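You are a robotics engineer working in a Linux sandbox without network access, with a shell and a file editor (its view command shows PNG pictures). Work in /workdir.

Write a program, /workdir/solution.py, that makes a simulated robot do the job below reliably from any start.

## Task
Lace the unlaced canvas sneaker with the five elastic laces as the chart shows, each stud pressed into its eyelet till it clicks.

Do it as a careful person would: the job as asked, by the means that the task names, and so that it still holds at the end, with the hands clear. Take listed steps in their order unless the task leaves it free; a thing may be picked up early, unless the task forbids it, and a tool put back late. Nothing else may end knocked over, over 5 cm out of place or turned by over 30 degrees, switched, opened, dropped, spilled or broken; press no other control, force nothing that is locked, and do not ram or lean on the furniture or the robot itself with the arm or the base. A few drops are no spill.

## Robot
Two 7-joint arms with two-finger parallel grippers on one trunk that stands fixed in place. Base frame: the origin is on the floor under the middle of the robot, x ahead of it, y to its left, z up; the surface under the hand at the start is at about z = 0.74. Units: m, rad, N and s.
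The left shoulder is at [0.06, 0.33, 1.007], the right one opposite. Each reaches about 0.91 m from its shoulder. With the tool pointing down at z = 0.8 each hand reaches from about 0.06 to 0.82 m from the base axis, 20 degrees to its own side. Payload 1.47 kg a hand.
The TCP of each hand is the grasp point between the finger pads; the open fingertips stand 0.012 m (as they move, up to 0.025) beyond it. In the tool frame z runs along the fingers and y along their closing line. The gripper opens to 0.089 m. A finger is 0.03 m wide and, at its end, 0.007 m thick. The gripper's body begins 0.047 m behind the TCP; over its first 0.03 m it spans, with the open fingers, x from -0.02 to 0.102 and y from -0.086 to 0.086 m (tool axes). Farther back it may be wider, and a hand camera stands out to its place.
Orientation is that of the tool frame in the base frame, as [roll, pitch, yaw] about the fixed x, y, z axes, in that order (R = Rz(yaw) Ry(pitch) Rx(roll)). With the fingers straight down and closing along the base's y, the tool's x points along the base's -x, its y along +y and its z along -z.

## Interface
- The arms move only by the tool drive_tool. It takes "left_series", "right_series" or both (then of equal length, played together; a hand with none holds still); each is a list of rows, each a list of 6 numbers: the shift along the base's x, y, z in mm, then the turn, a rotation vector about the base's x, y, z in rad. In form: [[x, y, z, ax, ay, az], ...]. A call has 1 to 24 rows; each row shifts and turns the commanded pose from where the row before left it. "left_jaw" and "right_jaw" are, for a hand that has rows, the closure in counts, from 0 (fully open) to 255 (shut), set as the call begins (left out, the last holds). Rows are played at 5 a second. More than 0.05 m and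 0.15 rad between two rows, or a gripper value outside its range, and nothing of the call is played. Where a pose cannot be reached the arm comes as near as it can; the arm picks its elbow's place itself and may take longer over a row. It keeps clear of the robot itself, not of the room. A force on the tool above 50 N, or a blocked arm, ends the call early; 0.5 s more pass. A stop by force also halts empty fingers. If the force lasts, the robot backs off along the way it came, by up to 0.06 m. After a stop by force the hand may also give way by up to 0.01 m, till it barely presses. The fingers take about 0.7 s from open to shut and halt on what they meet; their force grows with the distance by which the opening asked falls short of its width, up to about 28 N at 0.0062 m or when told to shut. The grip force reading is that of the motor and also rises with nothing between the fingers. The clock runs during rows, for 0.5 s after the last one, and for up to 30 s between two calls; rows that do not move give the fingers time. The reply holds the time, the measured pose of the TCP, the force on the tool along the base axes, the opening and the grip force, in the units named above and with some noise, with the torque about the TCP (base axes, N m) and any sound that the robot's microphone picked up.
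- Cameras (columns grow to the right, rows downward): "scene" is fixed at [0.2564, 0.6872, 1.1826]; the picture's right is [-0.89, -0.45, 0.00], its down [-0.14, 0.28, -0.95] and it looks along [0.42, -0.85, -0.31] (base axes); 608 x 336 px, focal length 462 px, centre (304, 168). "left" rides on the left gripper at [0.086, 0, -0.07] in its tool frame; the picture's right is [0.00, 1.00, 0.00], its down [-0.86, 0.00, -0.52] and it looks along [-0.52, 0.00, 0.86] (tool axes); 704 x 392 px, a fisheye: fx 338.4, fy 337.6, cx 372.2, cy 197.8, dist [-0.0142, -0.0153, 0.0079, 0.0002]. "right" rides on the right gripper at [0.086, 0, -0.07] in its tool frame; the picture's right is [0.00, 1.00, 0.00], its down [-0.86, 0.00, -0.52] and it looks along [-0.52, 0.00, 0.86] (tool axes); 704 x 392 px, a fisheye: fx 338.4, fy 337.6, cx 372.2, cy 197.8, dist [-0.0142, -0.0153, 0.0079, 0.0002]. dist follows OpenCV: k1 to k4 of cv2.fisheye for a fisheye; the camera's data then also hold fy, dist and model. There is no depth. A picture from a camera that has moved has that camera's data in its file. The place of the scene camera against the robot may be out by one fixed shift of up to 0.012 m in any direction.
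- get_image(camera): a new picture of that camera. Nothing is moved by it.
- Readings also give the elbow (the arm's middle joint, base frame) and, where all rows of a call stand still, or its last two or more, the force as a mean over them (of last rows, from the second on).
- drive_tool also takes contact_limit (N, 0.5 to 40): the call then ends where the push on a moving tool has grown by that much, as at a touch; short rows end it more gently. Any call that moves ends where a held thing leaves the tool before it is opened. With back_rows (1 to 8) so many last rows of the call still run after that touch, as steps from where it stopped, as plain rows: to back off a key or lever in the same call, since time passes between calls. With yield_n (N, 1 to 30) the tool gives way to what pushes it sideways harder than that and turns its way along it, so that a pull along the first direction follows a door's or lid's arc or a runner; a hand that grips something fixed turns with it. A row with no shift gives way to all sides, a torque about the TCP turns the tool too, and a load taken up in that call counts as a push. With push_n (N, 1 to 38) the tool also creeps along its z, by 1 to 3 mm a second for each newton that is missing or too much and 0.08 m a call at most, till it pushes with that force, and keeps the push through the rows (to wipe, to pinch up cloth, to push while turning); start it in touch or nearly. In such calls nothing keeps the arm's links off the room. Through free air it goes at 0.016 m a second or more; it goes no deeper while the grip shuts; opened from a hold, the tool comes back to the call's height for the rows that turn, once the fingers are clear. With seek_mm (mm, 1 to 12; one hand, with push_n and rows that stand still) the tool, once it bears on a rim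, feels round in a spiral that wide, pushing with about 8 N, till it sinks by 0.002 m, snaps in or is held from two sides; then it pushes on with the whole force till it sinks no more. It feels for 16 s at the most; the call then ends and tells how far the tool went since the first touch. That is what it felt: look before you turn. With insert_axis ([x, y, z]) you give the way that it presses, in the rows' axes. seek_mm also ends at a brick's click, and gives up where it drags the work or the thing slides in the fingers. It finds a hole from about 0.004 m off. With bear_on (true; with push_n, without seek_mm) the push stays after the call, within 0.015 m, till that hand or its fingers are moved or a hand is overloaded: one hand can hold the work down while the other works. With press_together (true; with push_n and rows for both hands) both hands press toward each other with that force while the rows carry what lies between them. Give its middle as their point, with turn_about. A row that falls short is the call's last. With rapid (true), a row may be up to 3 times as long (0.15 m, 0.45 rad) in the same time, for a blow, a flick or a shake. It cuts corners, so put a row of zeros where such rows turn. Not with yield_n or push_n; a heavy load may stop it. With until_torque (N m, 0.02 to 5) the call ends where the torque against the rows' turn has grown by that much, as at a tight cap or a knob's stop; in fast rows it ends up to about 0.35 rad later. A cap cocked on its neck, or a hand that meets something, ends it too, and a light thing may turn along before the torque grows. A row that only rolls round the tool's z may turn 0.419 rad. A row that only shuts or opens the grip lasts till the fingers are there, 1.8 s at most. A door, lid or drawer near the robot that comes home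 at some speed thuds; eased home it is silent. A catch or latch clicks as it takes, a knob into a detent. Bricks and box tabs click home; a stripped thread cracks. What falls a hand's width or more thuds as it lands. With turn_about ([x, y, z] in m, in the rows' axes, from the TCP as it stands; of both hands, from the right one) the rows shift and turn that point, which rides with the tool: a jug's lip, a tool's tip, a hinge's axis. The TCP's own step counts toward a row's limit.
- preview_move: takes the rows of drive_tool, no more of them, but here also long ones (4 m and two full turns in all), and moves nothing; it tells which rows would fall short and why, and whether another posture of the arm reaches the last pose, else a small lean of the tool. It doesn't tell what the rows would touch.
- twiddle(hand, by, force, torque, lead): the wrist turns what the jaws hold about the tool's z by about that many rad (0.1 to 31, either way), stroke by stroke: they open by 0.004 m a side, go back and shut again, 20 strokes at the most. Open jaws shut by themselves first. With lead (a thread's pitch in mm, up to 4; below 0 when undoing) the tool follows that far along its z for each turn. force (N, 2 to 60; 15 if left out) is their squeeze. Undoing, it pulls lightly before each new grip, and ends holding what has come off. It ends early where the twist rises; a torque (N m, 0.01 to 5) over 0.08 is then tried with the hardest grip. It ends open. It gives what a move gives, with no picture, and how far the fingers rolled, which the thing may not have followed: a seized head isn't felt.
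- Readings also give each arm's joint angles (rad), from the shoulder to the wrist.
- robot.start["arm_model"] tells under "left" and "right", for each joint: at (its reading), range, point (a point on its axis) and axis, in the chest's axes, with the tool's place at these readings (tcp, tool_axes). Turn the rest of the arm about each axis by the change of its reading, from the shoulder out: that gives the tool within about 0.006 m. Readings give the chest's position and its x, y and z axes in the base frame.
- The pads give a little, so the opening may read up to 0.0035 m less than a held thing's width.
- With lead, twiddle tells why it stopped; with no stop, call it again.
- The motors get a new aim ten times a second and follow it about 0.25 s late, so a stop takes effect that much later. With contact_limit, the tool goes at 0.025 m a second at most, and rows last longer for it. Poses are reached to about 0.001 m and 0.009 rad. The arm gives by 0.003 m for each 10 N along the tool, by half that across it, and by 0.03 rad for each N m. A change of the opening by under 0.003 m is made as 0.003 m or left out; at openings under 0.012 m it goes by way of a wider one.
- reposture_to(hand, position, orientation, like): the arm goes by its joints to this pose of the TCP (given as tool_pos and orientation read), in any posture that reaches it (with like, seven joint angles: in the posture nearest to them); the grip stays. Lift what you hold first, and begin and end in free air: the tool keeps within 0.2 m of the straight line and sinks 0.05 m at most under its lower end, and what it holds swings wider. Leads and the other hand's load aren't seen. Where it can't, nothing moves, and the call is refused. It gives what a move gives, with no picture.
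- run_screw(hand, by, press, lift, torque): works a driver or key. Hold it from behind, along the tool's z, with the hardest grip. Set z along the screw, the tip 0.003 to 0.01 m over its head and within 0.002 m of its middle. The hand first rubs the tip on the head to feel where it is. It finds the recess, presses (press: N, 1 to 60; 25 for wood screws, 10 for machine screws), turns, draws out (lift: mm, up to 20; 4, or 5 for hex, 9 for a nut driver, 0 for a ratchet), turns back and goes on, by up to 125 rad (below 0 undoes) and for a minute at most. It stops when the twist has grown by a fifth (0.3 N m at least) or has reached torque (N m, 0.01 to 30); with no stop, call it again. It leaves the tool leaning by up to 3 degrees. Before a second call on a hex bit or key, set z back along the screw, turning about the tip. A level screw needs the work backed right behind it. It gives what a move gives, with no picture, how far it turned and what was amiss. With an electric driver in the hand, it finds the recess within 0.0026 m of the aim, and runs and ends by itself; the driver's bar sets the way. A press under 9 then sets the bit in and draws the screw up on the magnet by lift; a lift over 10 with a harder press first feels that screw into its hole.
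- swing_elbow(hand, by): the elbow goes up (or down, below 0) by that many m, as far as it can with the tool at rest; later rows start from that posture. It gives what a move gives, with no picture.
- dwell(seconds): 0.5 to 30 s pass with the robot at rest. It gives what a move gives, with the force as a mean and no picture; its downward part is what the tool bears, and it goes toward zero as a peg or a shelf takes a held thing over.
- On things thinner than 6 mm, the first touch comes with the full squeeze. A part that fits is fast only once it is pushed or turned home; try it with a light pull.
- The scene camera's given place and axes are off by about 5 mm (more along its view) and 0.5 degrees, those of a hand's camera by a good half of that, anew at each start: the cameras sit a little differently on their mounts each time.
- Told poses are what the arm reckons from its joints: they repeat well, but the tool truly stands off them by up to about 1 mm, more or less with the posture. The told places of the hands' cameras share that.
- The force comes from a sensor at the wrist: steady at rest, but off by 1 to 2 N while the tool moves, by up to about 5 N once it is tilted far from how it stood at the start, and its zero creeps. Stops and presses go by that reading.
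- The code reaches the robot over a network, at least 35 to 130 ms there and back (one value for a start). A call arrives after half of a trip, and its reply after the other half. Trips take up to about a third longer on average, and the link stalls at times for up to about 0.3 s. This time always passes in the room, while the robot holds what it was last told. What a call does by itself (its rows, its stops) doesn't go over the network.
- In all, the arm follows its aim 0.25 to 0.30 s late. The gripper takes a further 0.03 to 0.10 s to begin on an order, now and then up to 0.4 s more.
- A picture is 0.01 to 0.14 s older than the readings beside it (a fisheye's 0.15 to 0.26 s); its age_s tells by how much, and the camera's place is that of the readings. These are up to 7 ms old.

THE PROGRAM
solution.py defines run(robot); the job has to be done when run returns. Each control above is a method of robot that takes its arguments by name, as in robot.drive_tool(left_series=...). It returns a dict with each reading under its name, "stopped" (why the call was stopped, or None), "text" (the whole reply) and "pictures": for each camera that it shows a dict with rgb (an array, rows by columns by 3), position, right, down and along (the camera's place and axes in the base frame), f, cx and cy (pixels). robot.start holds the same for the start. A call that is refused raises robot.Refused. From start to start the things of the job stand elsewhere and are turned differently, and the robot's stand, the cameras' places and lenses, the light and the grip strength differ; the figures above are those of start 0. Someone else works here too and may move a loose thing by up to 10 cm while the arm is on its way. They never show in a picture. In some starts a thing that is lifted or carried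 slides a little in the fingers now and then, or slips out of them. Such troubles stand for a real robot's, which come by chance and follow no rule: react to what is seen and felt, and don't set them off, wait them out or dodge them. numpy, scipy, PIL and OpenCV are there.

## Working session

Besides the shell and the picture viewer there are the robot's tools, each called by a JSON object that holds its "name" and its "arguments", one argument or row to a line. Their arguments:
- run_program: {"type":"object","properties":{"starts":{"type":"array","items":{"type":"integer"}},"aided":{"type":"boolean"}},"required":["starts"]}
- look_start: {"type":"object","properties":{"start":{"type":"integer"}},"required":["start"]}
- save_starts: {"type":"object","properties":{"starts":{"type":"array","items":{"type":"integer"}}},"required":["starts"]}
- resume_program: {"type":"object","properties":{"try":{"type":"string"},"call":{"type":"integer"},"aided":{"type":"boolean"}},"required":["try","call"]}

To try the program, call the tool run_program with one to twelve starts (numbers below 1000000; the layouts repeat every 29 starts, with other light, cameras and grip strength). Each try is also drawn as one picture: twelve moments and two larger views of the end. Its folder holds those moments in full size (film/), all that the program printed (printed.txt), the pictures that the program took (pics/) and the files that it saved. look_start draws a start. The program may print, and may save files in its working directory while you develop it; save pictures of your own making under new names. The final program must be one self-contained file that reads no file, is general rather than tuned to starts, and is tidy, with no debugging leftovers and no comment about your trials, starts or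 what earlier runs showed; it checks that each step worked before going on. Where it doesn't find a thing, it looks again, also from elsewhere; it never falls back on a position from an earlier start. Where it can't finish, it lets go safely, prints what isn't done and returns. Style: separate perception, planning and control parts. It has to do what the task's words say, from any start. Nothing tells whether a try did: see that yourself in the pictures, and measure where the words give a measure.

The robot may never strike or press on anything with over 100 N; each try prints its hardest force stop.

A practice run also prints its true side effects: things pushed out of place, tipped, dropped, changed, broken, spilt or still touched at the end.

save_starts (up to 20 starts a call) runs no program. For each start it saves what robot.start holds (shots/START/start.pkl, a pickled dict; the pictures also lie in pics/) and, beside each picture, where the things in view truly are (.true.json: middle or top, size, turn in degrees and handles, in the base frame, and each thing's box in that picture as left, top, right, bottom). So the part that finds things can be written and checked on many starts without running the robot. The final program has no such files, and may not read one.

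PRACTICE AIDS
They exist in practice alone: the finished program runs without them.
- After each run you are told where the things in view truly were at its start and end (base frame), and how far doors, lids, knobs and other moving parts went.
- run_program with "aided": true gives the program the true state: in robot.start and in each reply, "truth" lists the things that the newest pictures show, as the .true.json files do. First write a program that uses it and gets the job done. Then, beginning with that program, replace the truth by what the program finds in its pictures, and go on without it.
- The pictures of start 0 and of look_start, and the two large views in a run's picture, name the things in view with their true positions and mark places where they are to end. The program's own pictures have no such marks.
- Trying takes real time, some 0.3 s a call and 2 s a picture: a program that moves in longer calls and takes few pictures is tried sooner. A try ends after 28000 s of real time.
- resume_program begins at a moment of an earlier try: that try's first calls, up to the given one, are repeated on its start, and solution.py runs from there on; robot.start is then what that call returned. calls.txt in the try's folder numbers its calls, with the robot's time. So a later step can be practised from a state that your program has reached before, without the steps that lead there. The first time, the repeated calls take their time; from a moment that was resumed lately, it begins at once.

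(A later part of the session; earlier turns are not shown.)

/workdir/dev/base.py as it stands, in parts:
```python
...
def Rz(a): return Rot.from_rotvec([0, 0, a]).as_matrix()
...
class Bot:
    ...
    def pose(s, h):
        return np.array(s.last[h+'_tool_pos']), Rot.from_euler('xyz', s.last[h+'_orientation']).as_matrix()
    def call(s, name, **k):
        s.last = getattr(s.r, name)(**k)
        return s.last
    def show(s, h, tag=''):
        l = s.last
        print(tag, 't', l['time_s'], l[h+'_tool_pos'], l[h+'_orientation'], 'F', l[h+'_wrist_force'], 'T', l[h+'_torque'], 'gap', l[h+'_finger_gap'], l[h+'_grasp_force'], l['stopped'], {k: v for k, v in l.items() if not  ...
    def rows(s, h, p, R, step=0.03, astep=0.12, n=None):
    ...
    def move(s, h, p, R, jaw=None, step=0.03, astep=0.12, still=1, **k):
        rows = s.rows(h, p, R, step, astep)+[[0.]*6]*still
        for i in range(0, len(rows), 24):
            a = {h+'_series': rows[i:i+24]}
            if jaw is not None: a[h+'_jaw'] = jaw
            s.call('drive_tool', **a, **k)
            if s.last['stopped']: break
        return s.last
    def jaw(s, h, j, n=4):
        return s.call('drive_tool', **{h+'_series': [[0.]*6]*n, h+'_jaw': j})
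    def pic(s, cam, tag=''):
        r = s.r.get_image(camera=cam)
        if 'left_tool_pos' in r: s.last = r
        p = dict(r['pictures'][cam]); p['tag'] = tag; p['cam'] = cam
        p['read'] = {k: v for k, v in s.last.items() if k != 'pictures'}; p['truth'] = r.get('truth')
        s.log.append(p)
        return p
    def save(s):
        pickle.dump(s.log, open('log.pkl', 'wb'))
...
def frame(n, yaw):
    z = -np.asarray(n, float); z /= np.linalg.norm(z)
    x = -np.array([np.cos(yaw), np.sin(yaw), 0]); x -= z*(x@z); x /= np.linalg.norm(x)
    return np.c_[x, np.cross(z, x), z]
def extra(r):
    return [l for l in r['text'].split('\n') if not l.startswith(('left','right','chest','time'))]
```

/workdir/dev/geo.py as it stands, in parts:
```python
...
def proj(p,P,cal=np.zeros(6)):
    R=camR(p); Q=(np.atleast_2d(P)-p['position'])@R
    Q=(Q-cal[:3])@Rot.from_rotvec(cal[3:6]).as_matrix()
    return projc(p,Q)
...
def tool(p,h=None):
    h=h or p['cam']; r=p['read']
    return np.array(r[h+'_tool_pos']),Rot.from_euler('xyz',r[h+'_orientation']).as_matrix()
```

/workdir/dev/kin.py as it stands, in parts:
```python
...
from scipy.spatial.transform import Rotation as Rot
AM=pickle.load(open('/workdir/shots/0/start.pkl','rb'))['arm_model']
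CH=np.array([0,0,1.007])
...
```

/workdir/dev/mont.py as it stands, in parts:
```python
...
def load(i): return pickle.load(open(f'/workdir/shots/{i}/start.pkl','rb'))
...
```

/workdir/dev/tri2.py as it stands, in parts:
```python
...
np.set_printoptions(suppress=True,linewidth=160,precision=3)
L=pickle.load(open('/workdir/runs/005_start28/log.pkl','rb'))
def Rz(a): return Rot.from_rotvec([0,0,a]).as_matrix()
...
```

```bash
cd /workdir; cat runs/010_start28/printed.txt | sed -e "s/{'name': 'lace stud', //; s/'size': \[0.012, 0.012, 0.017\], //" | head -14 | cut -c1-120
```

```text
start 22.8 [-0.3  0.1 -2.5] [ 0.1  0.1 -0.1] [0.3 0.1 0.4] 0.0116 []
     'centre': [0.662, -0.104, 0.815], 'yaw': -96.0, 'tilt': 12, 'foot_top_z': [0.805, 0.825]}
0 24.6 [ 0.2  0.1 -0.7] [ 0.1 -0.2 -2. ] [-0.1  0.3  0.4] 0.0116 []
     'centre': [0.661, -0.104, 0.813], 'yaw': -96.0, 'tilt': 12, 'foot_top_z': [0.803, 0.824]}
1 26.3 [ 0.7 -0.3 -0. ] [-1.2  0.5 -4.9] [-0.2  0.   0.4] 0.0116 []
     'centre': [0.661, -0.104, 0.813], 'yaw': -96.0, 'tilt': 12, 'foot_top_z': [0.803, 0.823]}
2 28.1 [-0.  -0.2  0.8] [-0.6 -0.4 -7.6] [-0.1 -0.1  0.3] 0.0116 []
     'centre': [0.661, -0.104, 0.812], 'yaw': -96.0, 'tilt': 12, 'foot_top_z': [0.802, 0.822]}
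3 29.9 [ 0.1 -0.1  1. ] [ -1.5  -0.6 -10.6] [-0.2 -0.4  0.4] 0.0116 []
     'centre': [0.661, -0.104, 0.812], 'yaw': -96.0, 'tilt': 11, 'foot_top_z': [0.802, 0.822]}
4 31.7 [ 0.5 -0.1  2.4] [ -1.   -0.6 -12.4] [-0.2 -0.5  0.3] 0.0116 []
     'centre': [0.661, -0.104, 0.811], 'yaw': -96.0, 'tilt': 9, 'foot_top_z': [0.801, 0.82]}
5 33.5 [ 0.5 -0.   2.8] [ -0.2  -0.8 -15.2] [-0.3 -0.6  0.4] 0.0116 []
     'centre': [0.661, -0.103, 0.81], 'yaw': -96.0, 'tilt': 9, 'foot_top_z': [0.801, 0.82]}
```

```bash
cd /workdir; python3 - <<'E'
import pickle
am=pickle.load(open('shots/0/start.pkl','rb'))['arm_model']
open('dev/base.py','a').write('AM = '+repr(am)+'''
def fk(h, q):
    m = AM[h]; R = np.eye(3); t = np.zeros(3); ax = []; pt = []; CH = np.array([0, 0, 1.007])
    for a, p, q0, qi in zip(m['axis'], m['point'], m['at'], q):
        a = np.array(a)/np.linalg.norm(a); p = np.array(p)
        ax.append(R@a); pt.append(R@p+t+CH)
        r = Rot.from_rotvec(a*(qi-q0)).as_matrix()
        t = R@(p-r@p)+t; R = R@r
    return R@m['tcp']+t+CH, R@np.array(m['tool_axes']).T, np.array(ax), np.array(pt)
def compliance(h, q):
    p, R, ax, pt = fk(h, q); J = np.cross(ax, p+R[:, 2]*0.0245-pt).T
    return J@np.diag([0.8, 0.76, 1.05, 1.2, 4.0, 2.25, 2])@J.T+R@np.diag([0.14, 0.14, 0.33])@R.T
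''')
E
cat > dev/e9.py <<'E'
def run(robot):
    b = Bot(robot)
    h = 'right'
    try:
        tipz = 0.786-0.748
        Rs = Rz(-5*D)
        e = np.array([0.642,-0.074,0.74])+Rs@np.array([0.0592-0.01927*2, -0.0262, 0.0576+0.00307*2])
        n = Rs@np.array([np.tan(9*D), -np.tan(8*D), 1]); n /= np.linalg.norm(n)
        R = frame(n, -5*D)
        def rep(k, pic=True):
            p1 = R.T@(b.pose(h)[0]-e-n*tipz)*1000; F = R.T@b.last['right_wrist_force']
            print(k, b.last['time_s'], p1.round(1), F.round(1), np.degrees(Rot.from_matrix(R.T@b.pose(h)[1]).as_rotvec()).round(1), b.last['right_finger_gap'], extra(b.last), end=' ')
            if pic:
                b.pic(h, k)
                for t in b.log[-1]['truth']:
                    if 'stud' in t['name'] and np.linalg.norm(t['centre']-e-n*0.005) < 0.009: print(t['centre'], t['tilt'], end='')
            print()
            return p1, F
        def push(F, dz, m=6):
            d = -compliance(h, b.last['right_joint angles'])@n*F-n*dz
            b.call('drive_tool', right_series=[list(d/m)+[0,0,0]]*m+[[0]*6]*2)
            return d
        b.call('dwell', seconds=0.5)
        b.move(h, e+n*(tipz+0.002)+R@[0.0005,0,0], R, step=0.01, still=3); p, F = rep('start')
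        d = push(0, 1.5); rep('touch')
        d += push(12, 3); rep('set')
        b.call('drive_tool', right_series=[list(-(d+n*4.5)/4)+[0,0,0]]*4+[[0]*6]*2); rep('relax')
        b.jaw(h, 200); rep('open')
        b.move(h, e+n*(tipz+0.012), R, step=0.005, still=1); b.jaw(h, 255); rep('shut')
        b.move(h, e+n*(0.0245+0.016), R, step=0.005, still=2); rep('above')
        for k in range(12):
            push(3, 0.75, 3); p, F = rep(k)
            if b.last['stopped'] or F[2] < -42: break
        b.call('drive_tool', right_series=[list(n*5)+[0,0,0]]*12+[[0]*6]*2); rep('away')
        b.jaw(h, 0); rep('away'); print(b.last)
    finally:
        b.save()
E
sed -i 's/; print(b.last)$//' dev/e9.py; cat dev/base.py dev/e9.py > solution.py
```

```text
(no output)
```

{"name": "resume_program", "arguments": {
  "try": "runs/006_start28",
  "call": 12,
  "aided": true
}}

```text
start 28: the program ran to its end; ended at 64 s after 44 calls; force stops 0; side effects: none; picture: runs/011_start28/film.png
truly, at the start (base frame, m): elastic lace middle [0.581, 0.093, 0.758]; lace stud middle [0.577, 0.121, 0.757], turned -103.0 degrees; lace stud middle [0.565, 0.07, 0.757], turned -103.0 degrees; elastic lace middle [0.614, 0.085, 0.758]; lace stud middle [0.61, 0.113, 0.757], turned -103.0 degrees; lace stud middle [0.598, 0.062, 0.757], turned -103.0 degrees; elastic lace middle [0.647, 0.077, 0.758]; lace stud middle [0.644, 0.105, 0.757], turned -103.0 degrees; lace stud middle [0.631, 0.054, 0.757], turned -103.0 degrees; elastic lace middle [0.68, 0.069, 0.758]; lace stud middle [0.677, 0.097, 0.757], turned -103.0 degrees; lace stud middle [0.665, 0.046, 0.757], turned -103.0 degrees; lace stud middle [0.71, 0.089, 0.757], turned -103.0 degrees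; lace stud middle [0.698, 0.038, 0.757], turned -103.0 degrees; unlaced canvas sneaker middle [0.642, -0.074, 0.781], turned -95.0 degrees; lace holder middle [0.644, 0.078, 0.748], turned -103.0 degrees
truly, at the end (base frame, m): elastic lace middle [0.673, -0.108, 0.804]; lace stud middle [0.671, -0.088, 0.803], turned 71.0 degrees; lace stud middle [0.661, -0.103, 0.806], turned -96.0 degrees; elastic lace middle [0.614, 0.085, 0.758]; lace stud middle [0.61, 0.113, 0.757], turned -103.0 degrees; lace stud middle [0.598, 0.062, 0.757], turned -103.0 degrees; elastic lace middle [0.647, 0.077, 0.758]; lace stud middle [0.643, 0.105, 0.757], turned -103.0 degrees; lace stud middle [0.631, 0.054, 0.757], turned -103.0 degrees; elastic lace middle [0.68, 0.069, 0.758]; lace stud middle [0.677, 0.097, 0.757], turned -103.0 degrees; lace stud middle [0.665, 0.046, 0.757], turned -103.0 degrees; elastic lace middle [0.713, 0.061, 0.758]; lace stud middle [0.71, 0.089, 0.757], turned -103.0 degrees; lace stud middle [0.698, 0.038, 0.757], turned -103.0 degrees; unlaced canvas sneaker middle [0.642, -0.074, 0.781], turned -95.0 degrees
start 22.8 [-0.3  0.1 -2.5] [ 0.1  0.1 -0.1] [0.3 0.1 0.4] 0.0116 [] [0.662, -0.104, 0.815] 12
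touch 25.1 [-0.5  0.2 -1.7] [ 0.   0.1 -0.1] [0.3 0.1 0.4] 0.0116 [] [0.662, -0.104, 0.814] 12
set 27.5 [-0.3 -0.2  2. ] [ -0.8   0.7 -11.3] [ 0.  -0.8  0.4] 0.0116 [] [0.662, -0.104, 0.811] 11
relax 29.5 [-1.3  0.   1.9] [-1.8  0.3  0.2] [-0.1  0.4  0.4] 0.0116 [] [0.662, -0.104, 0.811] 12
open 31.3 [-1.3  0.   1.9] [-0.2  0.4 -0.4] [0.  0.3 0.4] 0.0192 [] [0.662, -0.104, 0.811] 12
shut 34.8 [  1.   -0.6 -11.9] [ 0.1 -0.  -0.4] [ 0.  -0.2 -0.2] 0.0 [] [0.662, -0.104, 0.811] 12
above 36.4 [ 0.   0.1 -2.3] [ 0.1 -0.1 -0.1] [ 0.1  0.4 -0. ] 0.0 [] [0.662, -0.104, 0.811] 12
0 38.1 [-0.4  0.2 -2.1] [ 0.7 -0.6 -4.3] [ 0.1  0.3 -0.1] 0.0 [] [0.662, -0.104, 0.811] 12
1 39.9 [-0.3  0.1 -2. ] [ 1.  -0.4 -7.7] [ 0.   0.  -0.2] 0.0 [] [0.662, -0.104, 0.811] 12
2 41.7 [-0.2  0.1 -1.8] [  1.1   0.  -11.2] [-0.1 -0.2 -0.1] 0.0 [] [0.662, -0.104, 0.811] 12
3 43.5 [-0.1 -0.  -1.6] [  1.6  -0.7 -14.9] [-0.2 -0.5 -0. ] 0.0 [] [0.662, -0.104, 0.81] 12
4 45.3 [ 0.2 -0.1 -1. ] [  1.5  -0.7 -17.7] [-0.3 -0.8  0. ] 0.0 [] [0.662, -0.103, 0.81] 12
5 47.1 [-0.3 -0.1 -0.2] [  2.7  -0.5 -20.7] [-0.4 -0.9 -0. ] 0.0 [] [0.662, -0.103, 0.809] 12
6 48.9 [ 0.2 -0.3  3.3] [  1.   -0.5 -20.2] [-0.5 -1.1  0.1] 0.0 ['heard: snap'] [0.661, -0.103, 0.806] 12
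7 50.7 [ 0.3 -0.4  3.4] [  2.2  -0.4 -24.7] [-0.5 -1.2  0.1] 0.0 [] [0.661, -0.103, 0.806] 13
8 52.5 [ 0.4 -0.5  3.5] [  4.2  -1.3 -28.7] [-0.6 -1.3  0. ] 0.0 [] [0.661, -0.103, 0.806] 13
9 54.3 [ 0.5 -0.5  3.5] [  4.   -0.8 -32.4] [-0.7 -1.6 -0. ] 0.0 [] [0.661, -0.103, 0.806] 13
10 56.0 [ 0.5 -0.5  3.6] [  5.5  -1.7 -36.5] [-0.8 -1.8  0.1] 0.0 [] [0.661, -0.103, 0.806] 13
11 57.8 [ 0.6 -0.5  3.6] [  5.4  -1.2 -39.6] [-0.9 -1.9  0.1] 0.0 [] [0.661, -0.103, 0.806] 13
away 61.4 [  8.5  -3.2 -21.3] [ 0.4  0.4 -0.2] [-0.   0.2  0.1] 0.0 [] [0.661, -0.103, 0.806] 13
away 63.6 [  8.4  -3.3 -21.1] [ 0.2  0.2 -0. ] [-0.   0.3  0.1] 0.0888 [] [0.661, -0.103, 0.806] 13
```

```bash
cd /workdir/dev; cat > grip.py <<'E'
from geo import *
L=pickle.load(open('/workdir/runs/005_start28/log.pkl','rb'))
out=[]
for i,ax in ((20,0),(23,1)):
    p=L[i]; t,R=tool(p,'right'); S=3
    u,z=np.meshgrid(np.arange(-130,130,1/S),np.arange(-230,40,1/S)); P=np.zeros(u.shape+(3,)); P[...,ax]=u; P[...,2]=z
    uv=proj(p,t+P.reshape(-1,3)@R.T/1000).reshape(u.shape+(2,)).astype(np.float32)
    im=cv2.remap((255*(p['rgb'][:,:,::-1]/255.)**0.6).astype(np.uint8),uv[...,0],uv[...,1],cv2.INTER_CUBIC)
    for a in range(-120,130,20):
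        cv2.line(im,((a+130)*S,0),((a+130)*S,im.shape[0]),(0,200,0),1); cv2.putText(im,str(a),((a+130)*S,12),0,0.45,(0,255,255))
    for a in range(-220,40,20):
        cv2.line(im,(0,(a+230)*S),(im.shape[1],(a+230)*S),(0,200,0),1); cv2.putText(im,str(a),(0,(a+230)*S),0,0.45,(0,255,255))
    out.append(im)
cv2.imwrite('z.png',np.hstack(out))
E
python3 grip.py
```

```text
(no output)
```

View /workdir/dev/z.png

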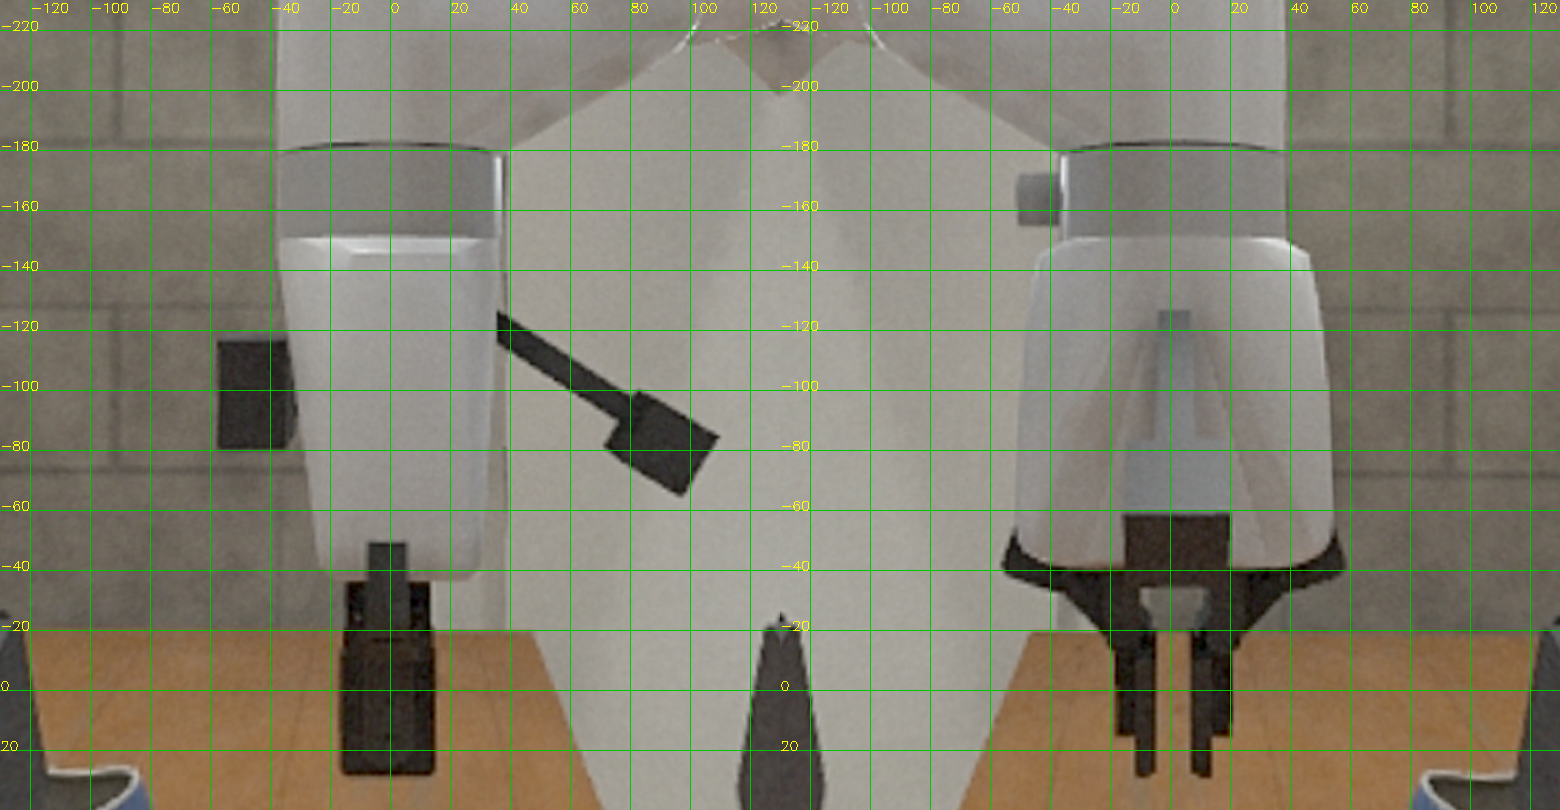

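```bash
cd /workdir && ls -la . dev runs && cat dev/base.py && cat dev/e9.py && cat dev/geo.py && cat dev/kin.py
```

```text
.:
total 36
drwxr-xr-x  7 agent agent 4096 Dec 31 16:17 .
drwxr-xr-x 22 root  root  4096 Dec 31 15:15 ..
drwxr-xr-x  2 agent agent 4096 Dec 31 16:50 dev
drwxr-xr-x  2 agent agent 4096 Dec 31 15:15 pics
drwxr-xr-x 11 agent agent 4096 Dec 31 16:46 runs
drwxr-xr-x 31 agent agent 4096 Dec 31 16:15 shots
-rw-r--r--  1 agent agent 6926 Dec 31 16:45 solution.py
drwxr-xr-x  3 agent agent 4096 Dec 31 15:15 start0

dev:
total 11800
drwxr-xr-x 2 agent agent    4096 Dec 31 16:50 .
drwxr-xr-x 7 agent agent    4096 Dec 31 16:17 ..
-rw-r--r-- 1 agent agent    5055 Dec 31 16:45 base.py
-rw-r--r-- 1 agent agent    1573 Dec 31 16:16 e1.py
-rw-r--r-- 1 agent agent    1085 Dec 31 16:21 e2.py
-rw-r--r-- 1 agent agent    1697 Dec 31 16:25 e3.py
-rw-r--r-- 1 agent agent    2152 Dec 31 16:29 e4.py
-rw-r--r-- 1 agent agent    1038 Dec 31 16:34 e5.py
-rw-r--r-- 1 agent agent    1094 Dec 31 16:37 e6.py
-rw-r--r-- 1 agent agent    1510 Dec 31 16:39 e7.py
-rw-r--r-- 1 agent agent    1246 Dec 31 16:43 e8.py
-rw-r--r-- 1 agent agent    1871 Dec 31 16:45 e9.py
-rw-r--r-- 1 agent agent    1166 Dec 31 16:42 fitk.py
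-rw-r--r-- 1 agent agent    1248 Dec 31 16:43 fitk2.py
-rw-r--r-- 1 agent agent    1434 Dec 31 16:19 geo.py
-rw-r--r-- 1 agent agent     840 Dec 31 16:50 grip.py
-rw-r--r-- 1 agent agent     669 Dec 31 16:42 kin.py
-rw-r--r-- 1 agent agent  868119 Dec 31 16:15 m_left_0.jpg
-rw-r--r-- 1 agent agent  866846 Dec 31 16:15 m_left_12.jpg
-rw-r--r-- 1 agent agent  393101 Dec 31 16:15 m_left_24.jpg
-rw-r--r-- 1 agent agent  879387 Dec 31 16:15 m_right_0.jpg
-rw-r--r-- 1 agent agent  875859 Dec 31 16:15 m_right_12.jpg
-rw-r--r-- 1 agent agent  393876 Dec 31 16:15 m_right_24.jpg
-rw-r--r-- 1 agent agent  908755 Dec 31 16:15 m_scene_0.jpg
-rw-r--r-- 1 agent agent  886360 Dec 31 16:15 m_scene_12.jpg
-rw-r--r-- 1 agent agent  385677 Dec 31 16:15 m_scene_24.jpg
-rw-r--r-- 1 agent agent     588 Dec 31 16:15 mont.py
-rw-r--r-- 1 agent agent     848 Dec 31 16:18 sheet.py
-rw-r--r-- 1 agent agent    1997 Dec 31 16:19 tri.py
-rw-r--r-- 1 agent agent     793 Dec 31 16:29 tri2.pkl
-rw-r--r-- 1 agent agent    3852 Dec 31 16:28 tri2.py
-rw-r--r-- 1 agent agent 1326142 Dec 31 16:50 z.png
-rw-r--r-- 1 agent agent 4187631 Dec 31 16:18 z2.png

runs:
total 44
drwxr-xr-x 11 agent agent 4096 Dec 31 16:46 .
drwxr-xr-x  7 agent agent 4096 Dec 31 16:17 ..
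drwxr-xr-x  4 agent agent 4096 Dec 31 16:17 003_start0
drwxr-xr-x  4 agent agent 4096 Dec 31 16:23 004_start0
drwxr-xr-x  4 agent agent 4096 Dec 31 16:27 005_start28
drwxr-xr-x  4 agent agent 4096 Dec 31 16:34 006_start28
drwxr-xr-x  4 agent agent 4096 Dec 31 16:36 007_start28
drwxr-xr-x  4 agent agent 4096 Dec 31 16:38 008_start28
drwxr-xr-x  4 agent agent 4096 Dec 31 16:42 009_start22
drwxr-xr-x  4 agent agent 4096 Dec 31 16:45 010_start28
drwxr-xr-x  4 agent agent 4096 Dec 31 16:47 011_start28
import pickle, time
import numpy as np, cv2
from scipy.spatial.transform import Rotation as Rot

DOWN = np.array([[-1., 0, 0], [0, 1, 0], [0, 0, -1]])
def Rz(a): return Rot.from_rotvec([0, 0, a]).as_matrix()
def Ry(a): return Rot.from_rotvec([0, a, 0]).as_matrix()
def Rx(a): return Rot.from_rotvec([a, 0, 0]).as_matrix()
D = np.pi/180

class Bot:
    def __init__(s, robot):
        s.r = robot; s.last = robot.start; s.log = []
    def pose(s, h):
        return np.array(s.last[h+'_tool_pos']), Rot.from_euler('xyz', s.last[h+'_orientation']).as_matrix()
    def call(s, name, **k):
        s.last = getattr(s.r, name)(**k)
        return s.last
    def show(s, h, tag=''):
        l = s.last
        print(tag, 't', l['time_s'], l[h+'_tool_pos'], l[h+'_orientation'], 'F', l[h+'_wrist_force'], 'T', l[h+'_torque'], 'gap', l[h+'_finger_gap'], l[h+'_grasp_force'], l['stopped'], {k: v for k, v in l.items() if not k.startswith(('left', 'right', 'chest', 'text', 'pictures', 'truth', 'time_s', 'stopped', 'arm_model'))})
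    def rows(s, h, p, R, step=0.03, astep=0.12, n=None):
        p0, R0 = s.pose(h)
        d = np.asarray(p)-p0; w = Rot.from_matrix(R@R0.T).as_rotvec()
        n = n or max(1, int(np.ceil(max(np.linalg.norm(d)/step, np.linalg.norm(w)/astep))))
        return [list(map(float, np.r_[d/n*1000, w/n]))]*n
    def move(s, h, p, R, jaw=None, step=0.03, astep=0.12, still=1, **k):
        rows = s.rows(h, p, R, step, astep)+[[0.]*6]*still
        for i in range(0, len(rows), 24):
            a = {h+'_series': rows[i:i+24]}
            if jaw is not None: a[h+'_jaw'] = jaw
            s.call('drive_tool', **a, **k)
            if s.last['stopped']: break
        return s.last
    def jaw(s, h, j, n=4):
        return s.call('drive_tool', **{h+'_series': [[0.]*6]*n, h+'_jaw': j})
    def pic(s, cam, tag=''):
        r = s.r.get_image(camera=cam)
        if 'left_tool_pos' in r: s.last = r
        p = dict(r['pictures'][cam]); p['tag'] = tag; p['cam'] = cam
        p['read'] = {k: v for k, v in s.last.items() if k != 'pictures'}; p['truth'] = r.get('truth')
        s.log.append(p)
        return p
    def save(s):
        pickle.dump(s.log, open('log.pkl', 'wb'))
    def truth(s, p=None, near=None, r=0.08, names=('stud',)):
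        T = (p or s.log[-1]).get('truth') or []
        for t in T:
            if any(n in t['name'] for n in names) and (near is None or np.linalg.norm(np.array(t['centre'])-near) < r):
                print('    ', {k: v for k, v in t.items() if k != 'box'})
def frame(n, yaw):
    z = -np.asarray(n, float); z /= np.linalg.norm(z)
    x = -np.array([np.cos(yaw), np.sin(yaw), 0]); x -= z*(x@z); x /= np.linalg.norm(x)
    return np.c_[x, np.cross(z, x), z]
def extra(r):
    return [l for l in r['text'].split('\n') if not l.startswith(('left','right','chest','time'))]
AM = {'left': {'at': [0.61558, -0.48031, -0.28013, 2.16787, -0.12915, 1.4385, -2.75849], 'range': [[-3.05433, 3.05433], [-2.02458, 2.05949], [-3.05433, 3.05433], [-0.05236, 3.15905], [-3.05433, 3.05433], [-1.65806, 3.10669], [-3.05433, 3.05433]], 'point': [[0.06, 0.33, 0.0], [0.06, 0.33, 0.0], [-0.0506, 0.4082, 0.2598], [-0.0056, 0.3942, 0.2832], [0.3224, 0.2729, 0.3144], [0.3224, 0.2729, 0.3144], [0.393, 0.2445, 0.2174]], 'axis': [[0.0, 0.0, -1.0], [0.5774, 0.8165, 0.0], [0.3773, -0.2668, -0.8868], [0.3546, 0.9262, -0.1278], [-0.9196, 0.3702, 0.1313], [0.3734, 0.9277, -0.0001], [-0.0005, 0.0003, 1.0]], 'slides': [False, False, False, False, False, False, False], 'tcp': [0.3931, 0.2444, 0.0676], 'tool_axes': [[-1.0, -0.0004, -0.0005], [-0.0004, 1.0, -0.0003], [0.0005, -0.0003, -1.0]]}, 'right': {'at': [1.26414, -0.14434, -0.92206, 2.0546, -0.12427, 1.17775, -2.74785], 'range': [[-3.05433, 3.05433], [-2.02458, 2.05949], [-3.05433, 3.05433], [-0.05236, 3.15905], [-3.05433, 3.05433], [-1.65806, 3.10669], [-3.05433, 3.05433]], 'point': [[0.06, -0.33, 0.0], [0.06, -0.33, 0.0], [0.0473, -0.3702, 0.29], [0.0966, -0.3529, 0.2945], [0.4195, -0.2287, 0.2342], [0.4195, -0.2287, 0.2342], [0.4896, -0.1995, 0.1372]], 'axis':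 [[0.0, 0.0, 1.0], [-0.9533, 0.3019, 0.0], [-0.0434, -0.1371, 0.9896], [-0.3379, 0.9342, 0.1146], [0.8524, 0.3554, -0.3835], [-0.3848, 0.923, 0.0], [-0.0005, -0.0002, -1.0]], 'slides': [False, False, False, False, False, False, False], 'tcp': [0.4895, -0.1995, -0.0126], 'tool_axes': [[-1.0, -0.0012, 0.0005], [-0.0012, 1.0, -0.0002], [-0.0005, -0.0002, -1.0]]}}
def fk(h, q):
    m = AM[h]; R = np.eye(3); t = np.zeros(3); ax = []; pt = []; CH = np.array([0, 0, 1.007])
    for a, p, q0, qi in zip(m['axis'], m['point'], m['at'], q):
        a = np.array(a)/np.linalg.norm(a); p = np.array(p)
        ax.append(R@a); pt.append(R@p+t+CH)
        r = Rot.from_rotvec(a*(qi-q0)).as_matrix()
        t = R@(p-r@p)+t; R = R@r
    return R@m['tcp']+t+CH, R@np.array(m['tool_axes']).T, np.array(ax), np.array(pt)
def compliance(h, q):
    p, R, ax, pt = fk(h, q); J = np.cross(ax, p+R[:, 2]*0.0245-pt).T
    return J@np.diag([0.8, 0.76, 1.05, 1.2, 4.0, 2.25, 2])@J.T+R@np.diag([0.14, 0.14, 0.33])@R.T
def run(robot):
    b = Bot(robot)
    h = 'right'
    try:
        tipz = 0.786-0.748
        Rs = Rz(-5*D)
        e = np.array([0.642,-0.074,0.74])+Rs@np.array([0.0592-0.01927*2, -0.0262, 0.0576+0.00307*2])
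        n = Rs@np.array([np.tan(9*D), -np.tan(8*D), 1]); n /= np.linalg.norm(n)
        R = frame(n, -5*D)
        def rep(k, pic=True):
            p1 = R.T@(b.pose(h)[0]-e-n*tipz)*1000; F = R.T@b.last['right_wrist_force']
            print(k, b.last['time_s'], p1.round(1), F.round(1), np.degrees(Rot.from_matrix(R.T@b.pose(h)[1]).as_rotvec()).round(1), b.last['right_finger_gap'], extra(b.last), end=' ')
            if pic:
                b.pic(h, k)
                for t in b.log[-1]['truth']:
                    if 'stud' in t['name'] and np.linalg.norm(t['centre']-e-n*0.005) < 0.009: print(t['centre'], t['tilt'], end='')
            print()
            return p1, F
        def push(F, dz, m=6):
            d = -compliance(h, b.last['right_joint angles'])@n*F-n*dz
            b.call('drive_tool', right_series=[list(d/m)+[0,0,0]]*m+[[0]*6]*2)
            return d
        b.call('dwell', seconds=0.5)
        b.move(h, e+n*(tipz+0.002)+R@[0.0005,0,0], R, step=0.01, still=3); p, F = rep('start')
        d = push(0, 1.5); rep('touch')
        d += push(12, 3); rep('set')
        b.call('drive_tool', right_series=[list(-(d+n*4.5)/4)+[0,0,0]]*4+[[0]*6]*2); rep('relax')
        b.jaw(h, 200); rep('open')
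        b.move(h, e+n*(tipz+0.012), R, step=0.005, still=1); b.jaw(h, 255); rep('shut')
        b.move(h, e+n*(0.0245+0.016), R, step=0.005, still=2); rep('above')
        for k in range(12):
            push(3, 0.75, 3); p, F = rep(k)
            if b.last['stopped'] or F[2] < -42: break
        b.call('drive_tool', right_series=[list(n*5)+[0,0,0]]*12+[[0]*6]*2); rep('away')
        b.jaw(h, 0); rep('away')
    finally:
        b.save()
import numpy as np, cv2, pickle
from scipy.spatial.transform import Rotation as Rot
from scipy.optimize import least_squares
def camR(p): 
    R=np.array([p['right'],p['down'],p['along']]).T
    u,s,vt=np.linalg.svd(R); return u@vt
def projc(p,Q):
    Q=np.atleast_2d(Q)
    if 'dist' not in p: return np.c_[p['cx']+p['f']*Q[:,0]/Q[:,2],p['cy']+p['f']*Q[:,1]/Q[:,2]]
    r=np.hypot(Q[:,0],Q[:,1]); th=np.arctan2(r,Q[:,2]); k=p['dist']
    td=th*(1+k[0]*th**2+k[1]*th**4+k[2]*th**6+k[3]*th**8)/np.maximum(r,1e-12)
    return np.c_[p['cx']+p['f']*Q[:,0]*td,p['cy']+p['fy']*Q[:,1]*td]
def proj(p,P,cal=np.zeros(6)):
    R=camR(p); Q=(np.atleast_2d(P)-p['position'])@R
    Q=(Q-cal[:3])@Rot.from_rotvec(cal[3:6]).as_matrix()
    return projc(p,Q)
def rayc(p,uv):
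    uv=np.atleast_2d(uv); x=(uv[:,0]-p['cx'])/p['f']; y=(uv[:,1]-p['cy'])/p.get('fy',p['f'])
    if 'dist' not in p:
        d=np.c_[x,y,np.ones(len(x))]; return d/np.linalg.norm(d,axis=1)[:,None]
    td=np.hypot(x,y); th=td.copy(); k=p['dist']
    for _ in range(8): th=td/(1+k[0]*th**2+k[1]*th**4+k[2]*th**6+k[3]*th**8)
    s=np.sin(th)/np.maximum(td,1e-12)
    return np.c_[x*s,y*s,np.cos(th)]
def ray(p,uv,cal=np.zeros(6)):
    R=camR(p); return p['position']+R@cal[:3], rayc(p,uv)@(R@Rot.from_rotvec(cal[3:6]).as_matrix()).T
def tool(p,h=None):
    h=h or p['cam']; r=p['read']
    return np.array(r[h+'_tool_pos']),Rot.from_euler('xyz',r[h+'_orientation']).as_matrix()
import numpy as np, pickle
from scipy.spatial.transform import Rotation as Rot
AM=pickle.load(open('/workdir/shots/0/start.pkl','rb'))['arm_model']
CH=np.array([0,0,1.007])
def fk(h,q,am=AM):
    m=am[h]; R=np.eye(3); t=np.zeros(3); ax=[]; pt=[]
    for a,p,q0,qi in zip(m['axis'],m['point'],m['at'],q):
        a=np.array(a)/np.linalg.norm(a); p=np.array(p)
        ax.append(R@a); pt.append(R@p+t+CH)
        r=Rot.from_rotvec(a*(qi-q0)).as_matrix()
        t=R@(p-r@p)+t; R=R@r
    return R@m['tcp']+t+CH, R@np.array(m['tool_axes']).T, np.array(ax), np.array(pt)
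def jac(h,q,off=0.0):
    p,R,ax,pt=fk(h,q); p=p+R[:,2]*off
    return np.r_[np.cross(ax,p-pt).T,ax.T]
```

View /workdir/start0/pics/000_scene.png

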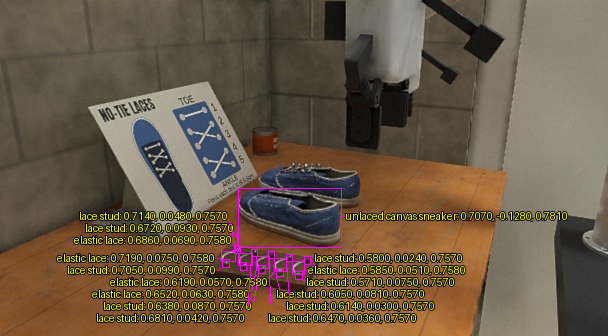

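View /workdir/start0/pics/000_right.png

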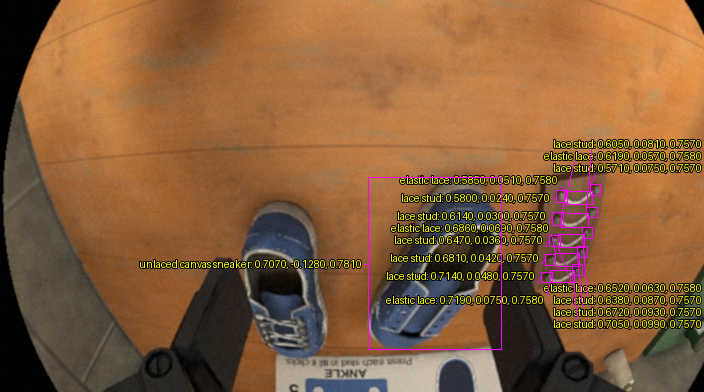

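```bash
cd /workdir && cat >> dev/base.py <<'EOF'
def unit(v): v = np.asarray(v, float); return v/np.linalg.norm(v)
def work(psi, lam, n=(0, 0, 1.)):
    n = unit(n); u = np.array([np.cos(psi), np.sin(psi), 0]); u = unit(u-n*(u@n))
    z = -np.cos(lam)*n+np.sin(lam)*u; x = np.sin(lam)*n+np.cos(lam)*u
    return np.c_[x, np.cross(z, x), z]
CORNER = np.array([-0.015, 0, 0.0245])
def move2(b, goals, jaws={}, step=0.03, astep=0.12, still=1, tip=CORNER, **k):
    n = 1; ends = {}
    for h, (p, R) in goals.items():
        p0, R0 = b.pose(h); w = Rot.from_matrix(R@R0.T).as_rotvec()
        ends[h] = (p0, R0, w, p0+R0@tip, np.asarray(p))
        n = max(n, int(np.ceil(max(np.linalg.norm(p-ends[h][3])/step, np.linalg.norm(w)/astep))))
    rows = {}
    for h, (p0, R0, w, t0, t1) in ends.items():
        P = [t0+(t1-t0)*i/n-Rot.from_rotvec(w*i/n).as_matrix()@R0@tip for i in range(n+1)]
        rows[h] = [list(map(float, np.r_[(P[i+1]-P[i])*1000, w/n])) for i in range(n)]+[[0.]*6]*still
    for i in range(0, n+still, 24):
        a = {h+'_series': r[i:i+24] for h, r in rows.items()}
        a.update({h+'_jaw': j for h, j in jaws.items()})
        b.call('drive_tool', **a, **k)
        if b.last['stopped']: print('STOP', b.last['stopped']); break
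    return b.last
EOF
cat > dev/e10.py <<'EOF'
def run(robot):
    b = Bot(robot)
    try:
        c = np.array([0.62, -0.03, 0.93])
        move2(b, {'left': (c+[-0.1, 0.22, 0.05], work(-110*D, 10*D)), 'right': (c+[-0.1, -0.2, 0.05], work(110*D, 10*D))}, {'left': 215, 'right': 215})
        for psi, lam in [(45, 55), (45, 45), (35, 55), (60, 45), (60, 55), (50, 60), (30, 45), (75, 50), (60, 35)]:
            move2(b, {'left': (c+[0, 0.09, 0], work(-psi*D, lam*D)), 'right': (c+[0, -0.09, 0], work(psi*D, lam*D))}, still=2)
            print(psi, lam, extra(b.last), b.last['left_joint angles'], b.last['right_joint angles'])
            r = robot.preview_move(left_series=[[0, -20, 0, 0, 0, 0]]+[[0, -3, 0, 0, 0, 0]]*23, right_series=[[0, 20, 0, 0, 0, 0]]+[[0, 3, 0, 0, 0, 0]]*23)
            print('   ', r['text'])
        psi, lam = 45, 55
        move2(b, {'left': (c+[0, 0.09, 0], work(-psi*D, lam*D)), 'right': (c+[0, -0.09, 0], work(psi*D, lam*D))}, still=2)
        move2(b, {'left': (c+[0, 0.026, 0], work(-psi*D, lam*D)), 'right': (c+[0, -0.026, 0], work(psi*D, lam*D))}, step=0.01, still=2)
        print(b.last['text'])
        for cam in ('scene', 'left', 'right'): b.pic(cam)
    finally:
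        b.save()
EOF
cat dev/base.py dev/e10.py > solution.py
```

```text
(no output)
```

{"name": "run_program", "arguments": {
  "starts": [28],
  "aided": true
}}

```text
start 28: the program ran to its end; ended at 26 s after 24 calls; force stops 0; side effects: none; picture: runs/012_start28/film.png
truly, at the start (base frame, m): elastic lace middle [0.581, 0.093, 0.758]; lace stud middle [0.577, 0.121, 0.757], turned -103.0 degrees; lace stud middle [0.565, 0.07, 0.757], turned -103.0 degrees; elastic lace middle [0.614, 0.085, 0.758]; lace stud middle [0.61, 0.113, 0.757], turned -103.0 degrees; lace stud middle [0.598, 0.062, 0.757], turned -103.0 degrees; elastic lace middle [0.647, 0.077, 0.758]; lace stud middle [0.644, 0.105, 0.757], turned -103.0 degrees; lace stud middle [0.631, 0.054, 0.757], turned -103.0 degrees; elastic lace middle [0.68, 0.069, 0.758]; lace stud middle [0.677, 0.097, 0.757], turned -103.0 degrees; lace stud middle [0.665, 0.046, 0.757], turned -103.0 degrees; lace stud middle [0.71, 0.089, 0.757], turned -103.0 degrees; lace stud middle [0.698, 0.038, 0.757], turned -103.0 degrees; unlaced canvas sneaker middle [0.642, -0.074, 0.781], turned -95.0 degrees; lace holder middle [0.644, 0.078, 0.748], turned -103.0 degrees
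truly, at the end (base frame, m): elastic lace middle [0.581, 0.093, 0.758]; lace stud middle [0.577, 0.121, 0.757], turned -103.0 degrees; lace stud middle [0.565, 0.07, 0.757], turned -103.0 degrees; elastic lace middle [0.614, 0.085, 0.758]; lace stud middle [0.61, 0.113, 0.757], turned -103.0 degrees; lace stud middle [0.598, 0.062, 0.757], turned -103.0 degrees; elastic lace middle [0.647, 0.077, 0.758]; lace stud middle [0.644, 0.105, 0.757], turned -103.0 degrees; lace stud middle [0.631, 0.054, 0.757], turned -103.0 degrees; elastic lace middle [0.68, 0.069, 0.758]; lace stud middle [0.677, 0.097, 0.757], turned -103.0 degrees; lace stud middle [0.665, 0.046, 0.757], turned -103.0 degrees; elastic lace middle [0.713, 0.061, 0.758]; lace stud middle [0.71, 0.089, 0.757], turned -103.0 degrees; lace stud middle [0.698, 0.038, 0.757], turned -103.0 degrees; unlaced canvas sneaker middle [0.642, -0.074, 0.781], turned -95.0 degrees
45 55 [] [1.293, 0.265, -0.909, 2.119, 1.85, 0.445, -1.923] [0.421, 0.11, -0.112, 2.185, 1.717, 0.396, -2.004]
    every row is in reach
45 45 [] [1.312, 0.3, -0.932, 2.066, 1.391, 0.447, -1.468] [0.459, 0.122, -0.124, 2.155, 1.194, 0.346, -1.496]
    every row is in reach
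35 55 [] [1.382, 0.297, -0.927, 2.096, 2.021, 0.272, -1.913] [0.464, 0.113, -0.073, 2.161, 1.977, 0.209, -2.107]
    every row is in reach
60 45 [] [1.182, 0.335, -0.93, 2.0, 1.37, 0.744, -1.689] [0.365, 0.168, -0.145, 2.066, 1.126, 0.634, -1.67]
    every row is in reach
60 55 [] [1.119, 0.302, -0.878, 2.068, 1.63, 0.766, -1.943] [0.305, 0.161, -0.126, 2.122, 1.447, 0.691, -1.984]
    every row is in reach
50 60 [] [1.169, 0.248, -0.85, 2.147, 1.929, 0.604, -2.11] [0.326, 0.117, -0.093, 2.204, 1.796, 0.564, -2.18]
    every row is in reach
30 45 [] [1.342, 0.3, -0.838, 2.098, 1.337, 0.152, -1.173] [0.497, 0.122, -0.049, 2.208, 1.14, 0.063, -1.182]
    every row is in reach
75 50 [] [0.929, 0.393, -0.799, 1.899, 1.368, 1.042, -1.915] [0.216, 0.26, -0.108, 1.946, 1.136, 0.935, -1.92]
    every row is in reach
60 35 [] [1.164, 0.37, -0.897, 1.906, 1.061, 0.757, -1.393] [0.386, 0.194, -0.136, 1.991, 0.785, 0.653, -1.356]
    every row is in reach
time_s: 26.1
left_tool_pos: [0.6122, 0.0043, 0.9558]
left_orientation: [-3.141, -0.96, -0.779]
left_wrist_force: [-0.2, -0.2, 0.7]
left_mean force: [-0.22, -0.18, 0.81]
left_torque: [0.08, 0.05, 0.05]
left_finger_gap: 0.0136
left_grasp_force: 0.0
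left_joint angles: [1.241, 0.346, -0.74, 2.002, 1.899, 0.353, -1.864]
left_elbow: [0.1369, 0.2126, 1.2701]
right_tool_pos: [0.6122, -0.0641, 0.9555]
right_orientation: [-3.137, -0.96, 0.78]
right_wrist_force: [0.2, 0.1, 0.3]
right_mean force: [0.03, 0.04, 0.25]
right_torque: [-0.04, 0.03, 0.01]
right_finger_gap: 0.0136
right_grasp_force: 0.1
right_joint angles: [0.424, 0.185, 0.037, 2.089, 1.801, 0.269, -2.004]
right_elbow: [0.155, -0.2849, 1.2851]
left joints allow a turn about the tool's z of: [1.222, -5.061]
right joints allow a turn about the tool's z of: [5.061, -1.047]
chest position: [0.0001, -0.0001, 1.007]
chest axes: [[1.0, 0.0, 0.0], [0.0, 1.0, 0.0], [0.0, 0.0, 1.0]]
```

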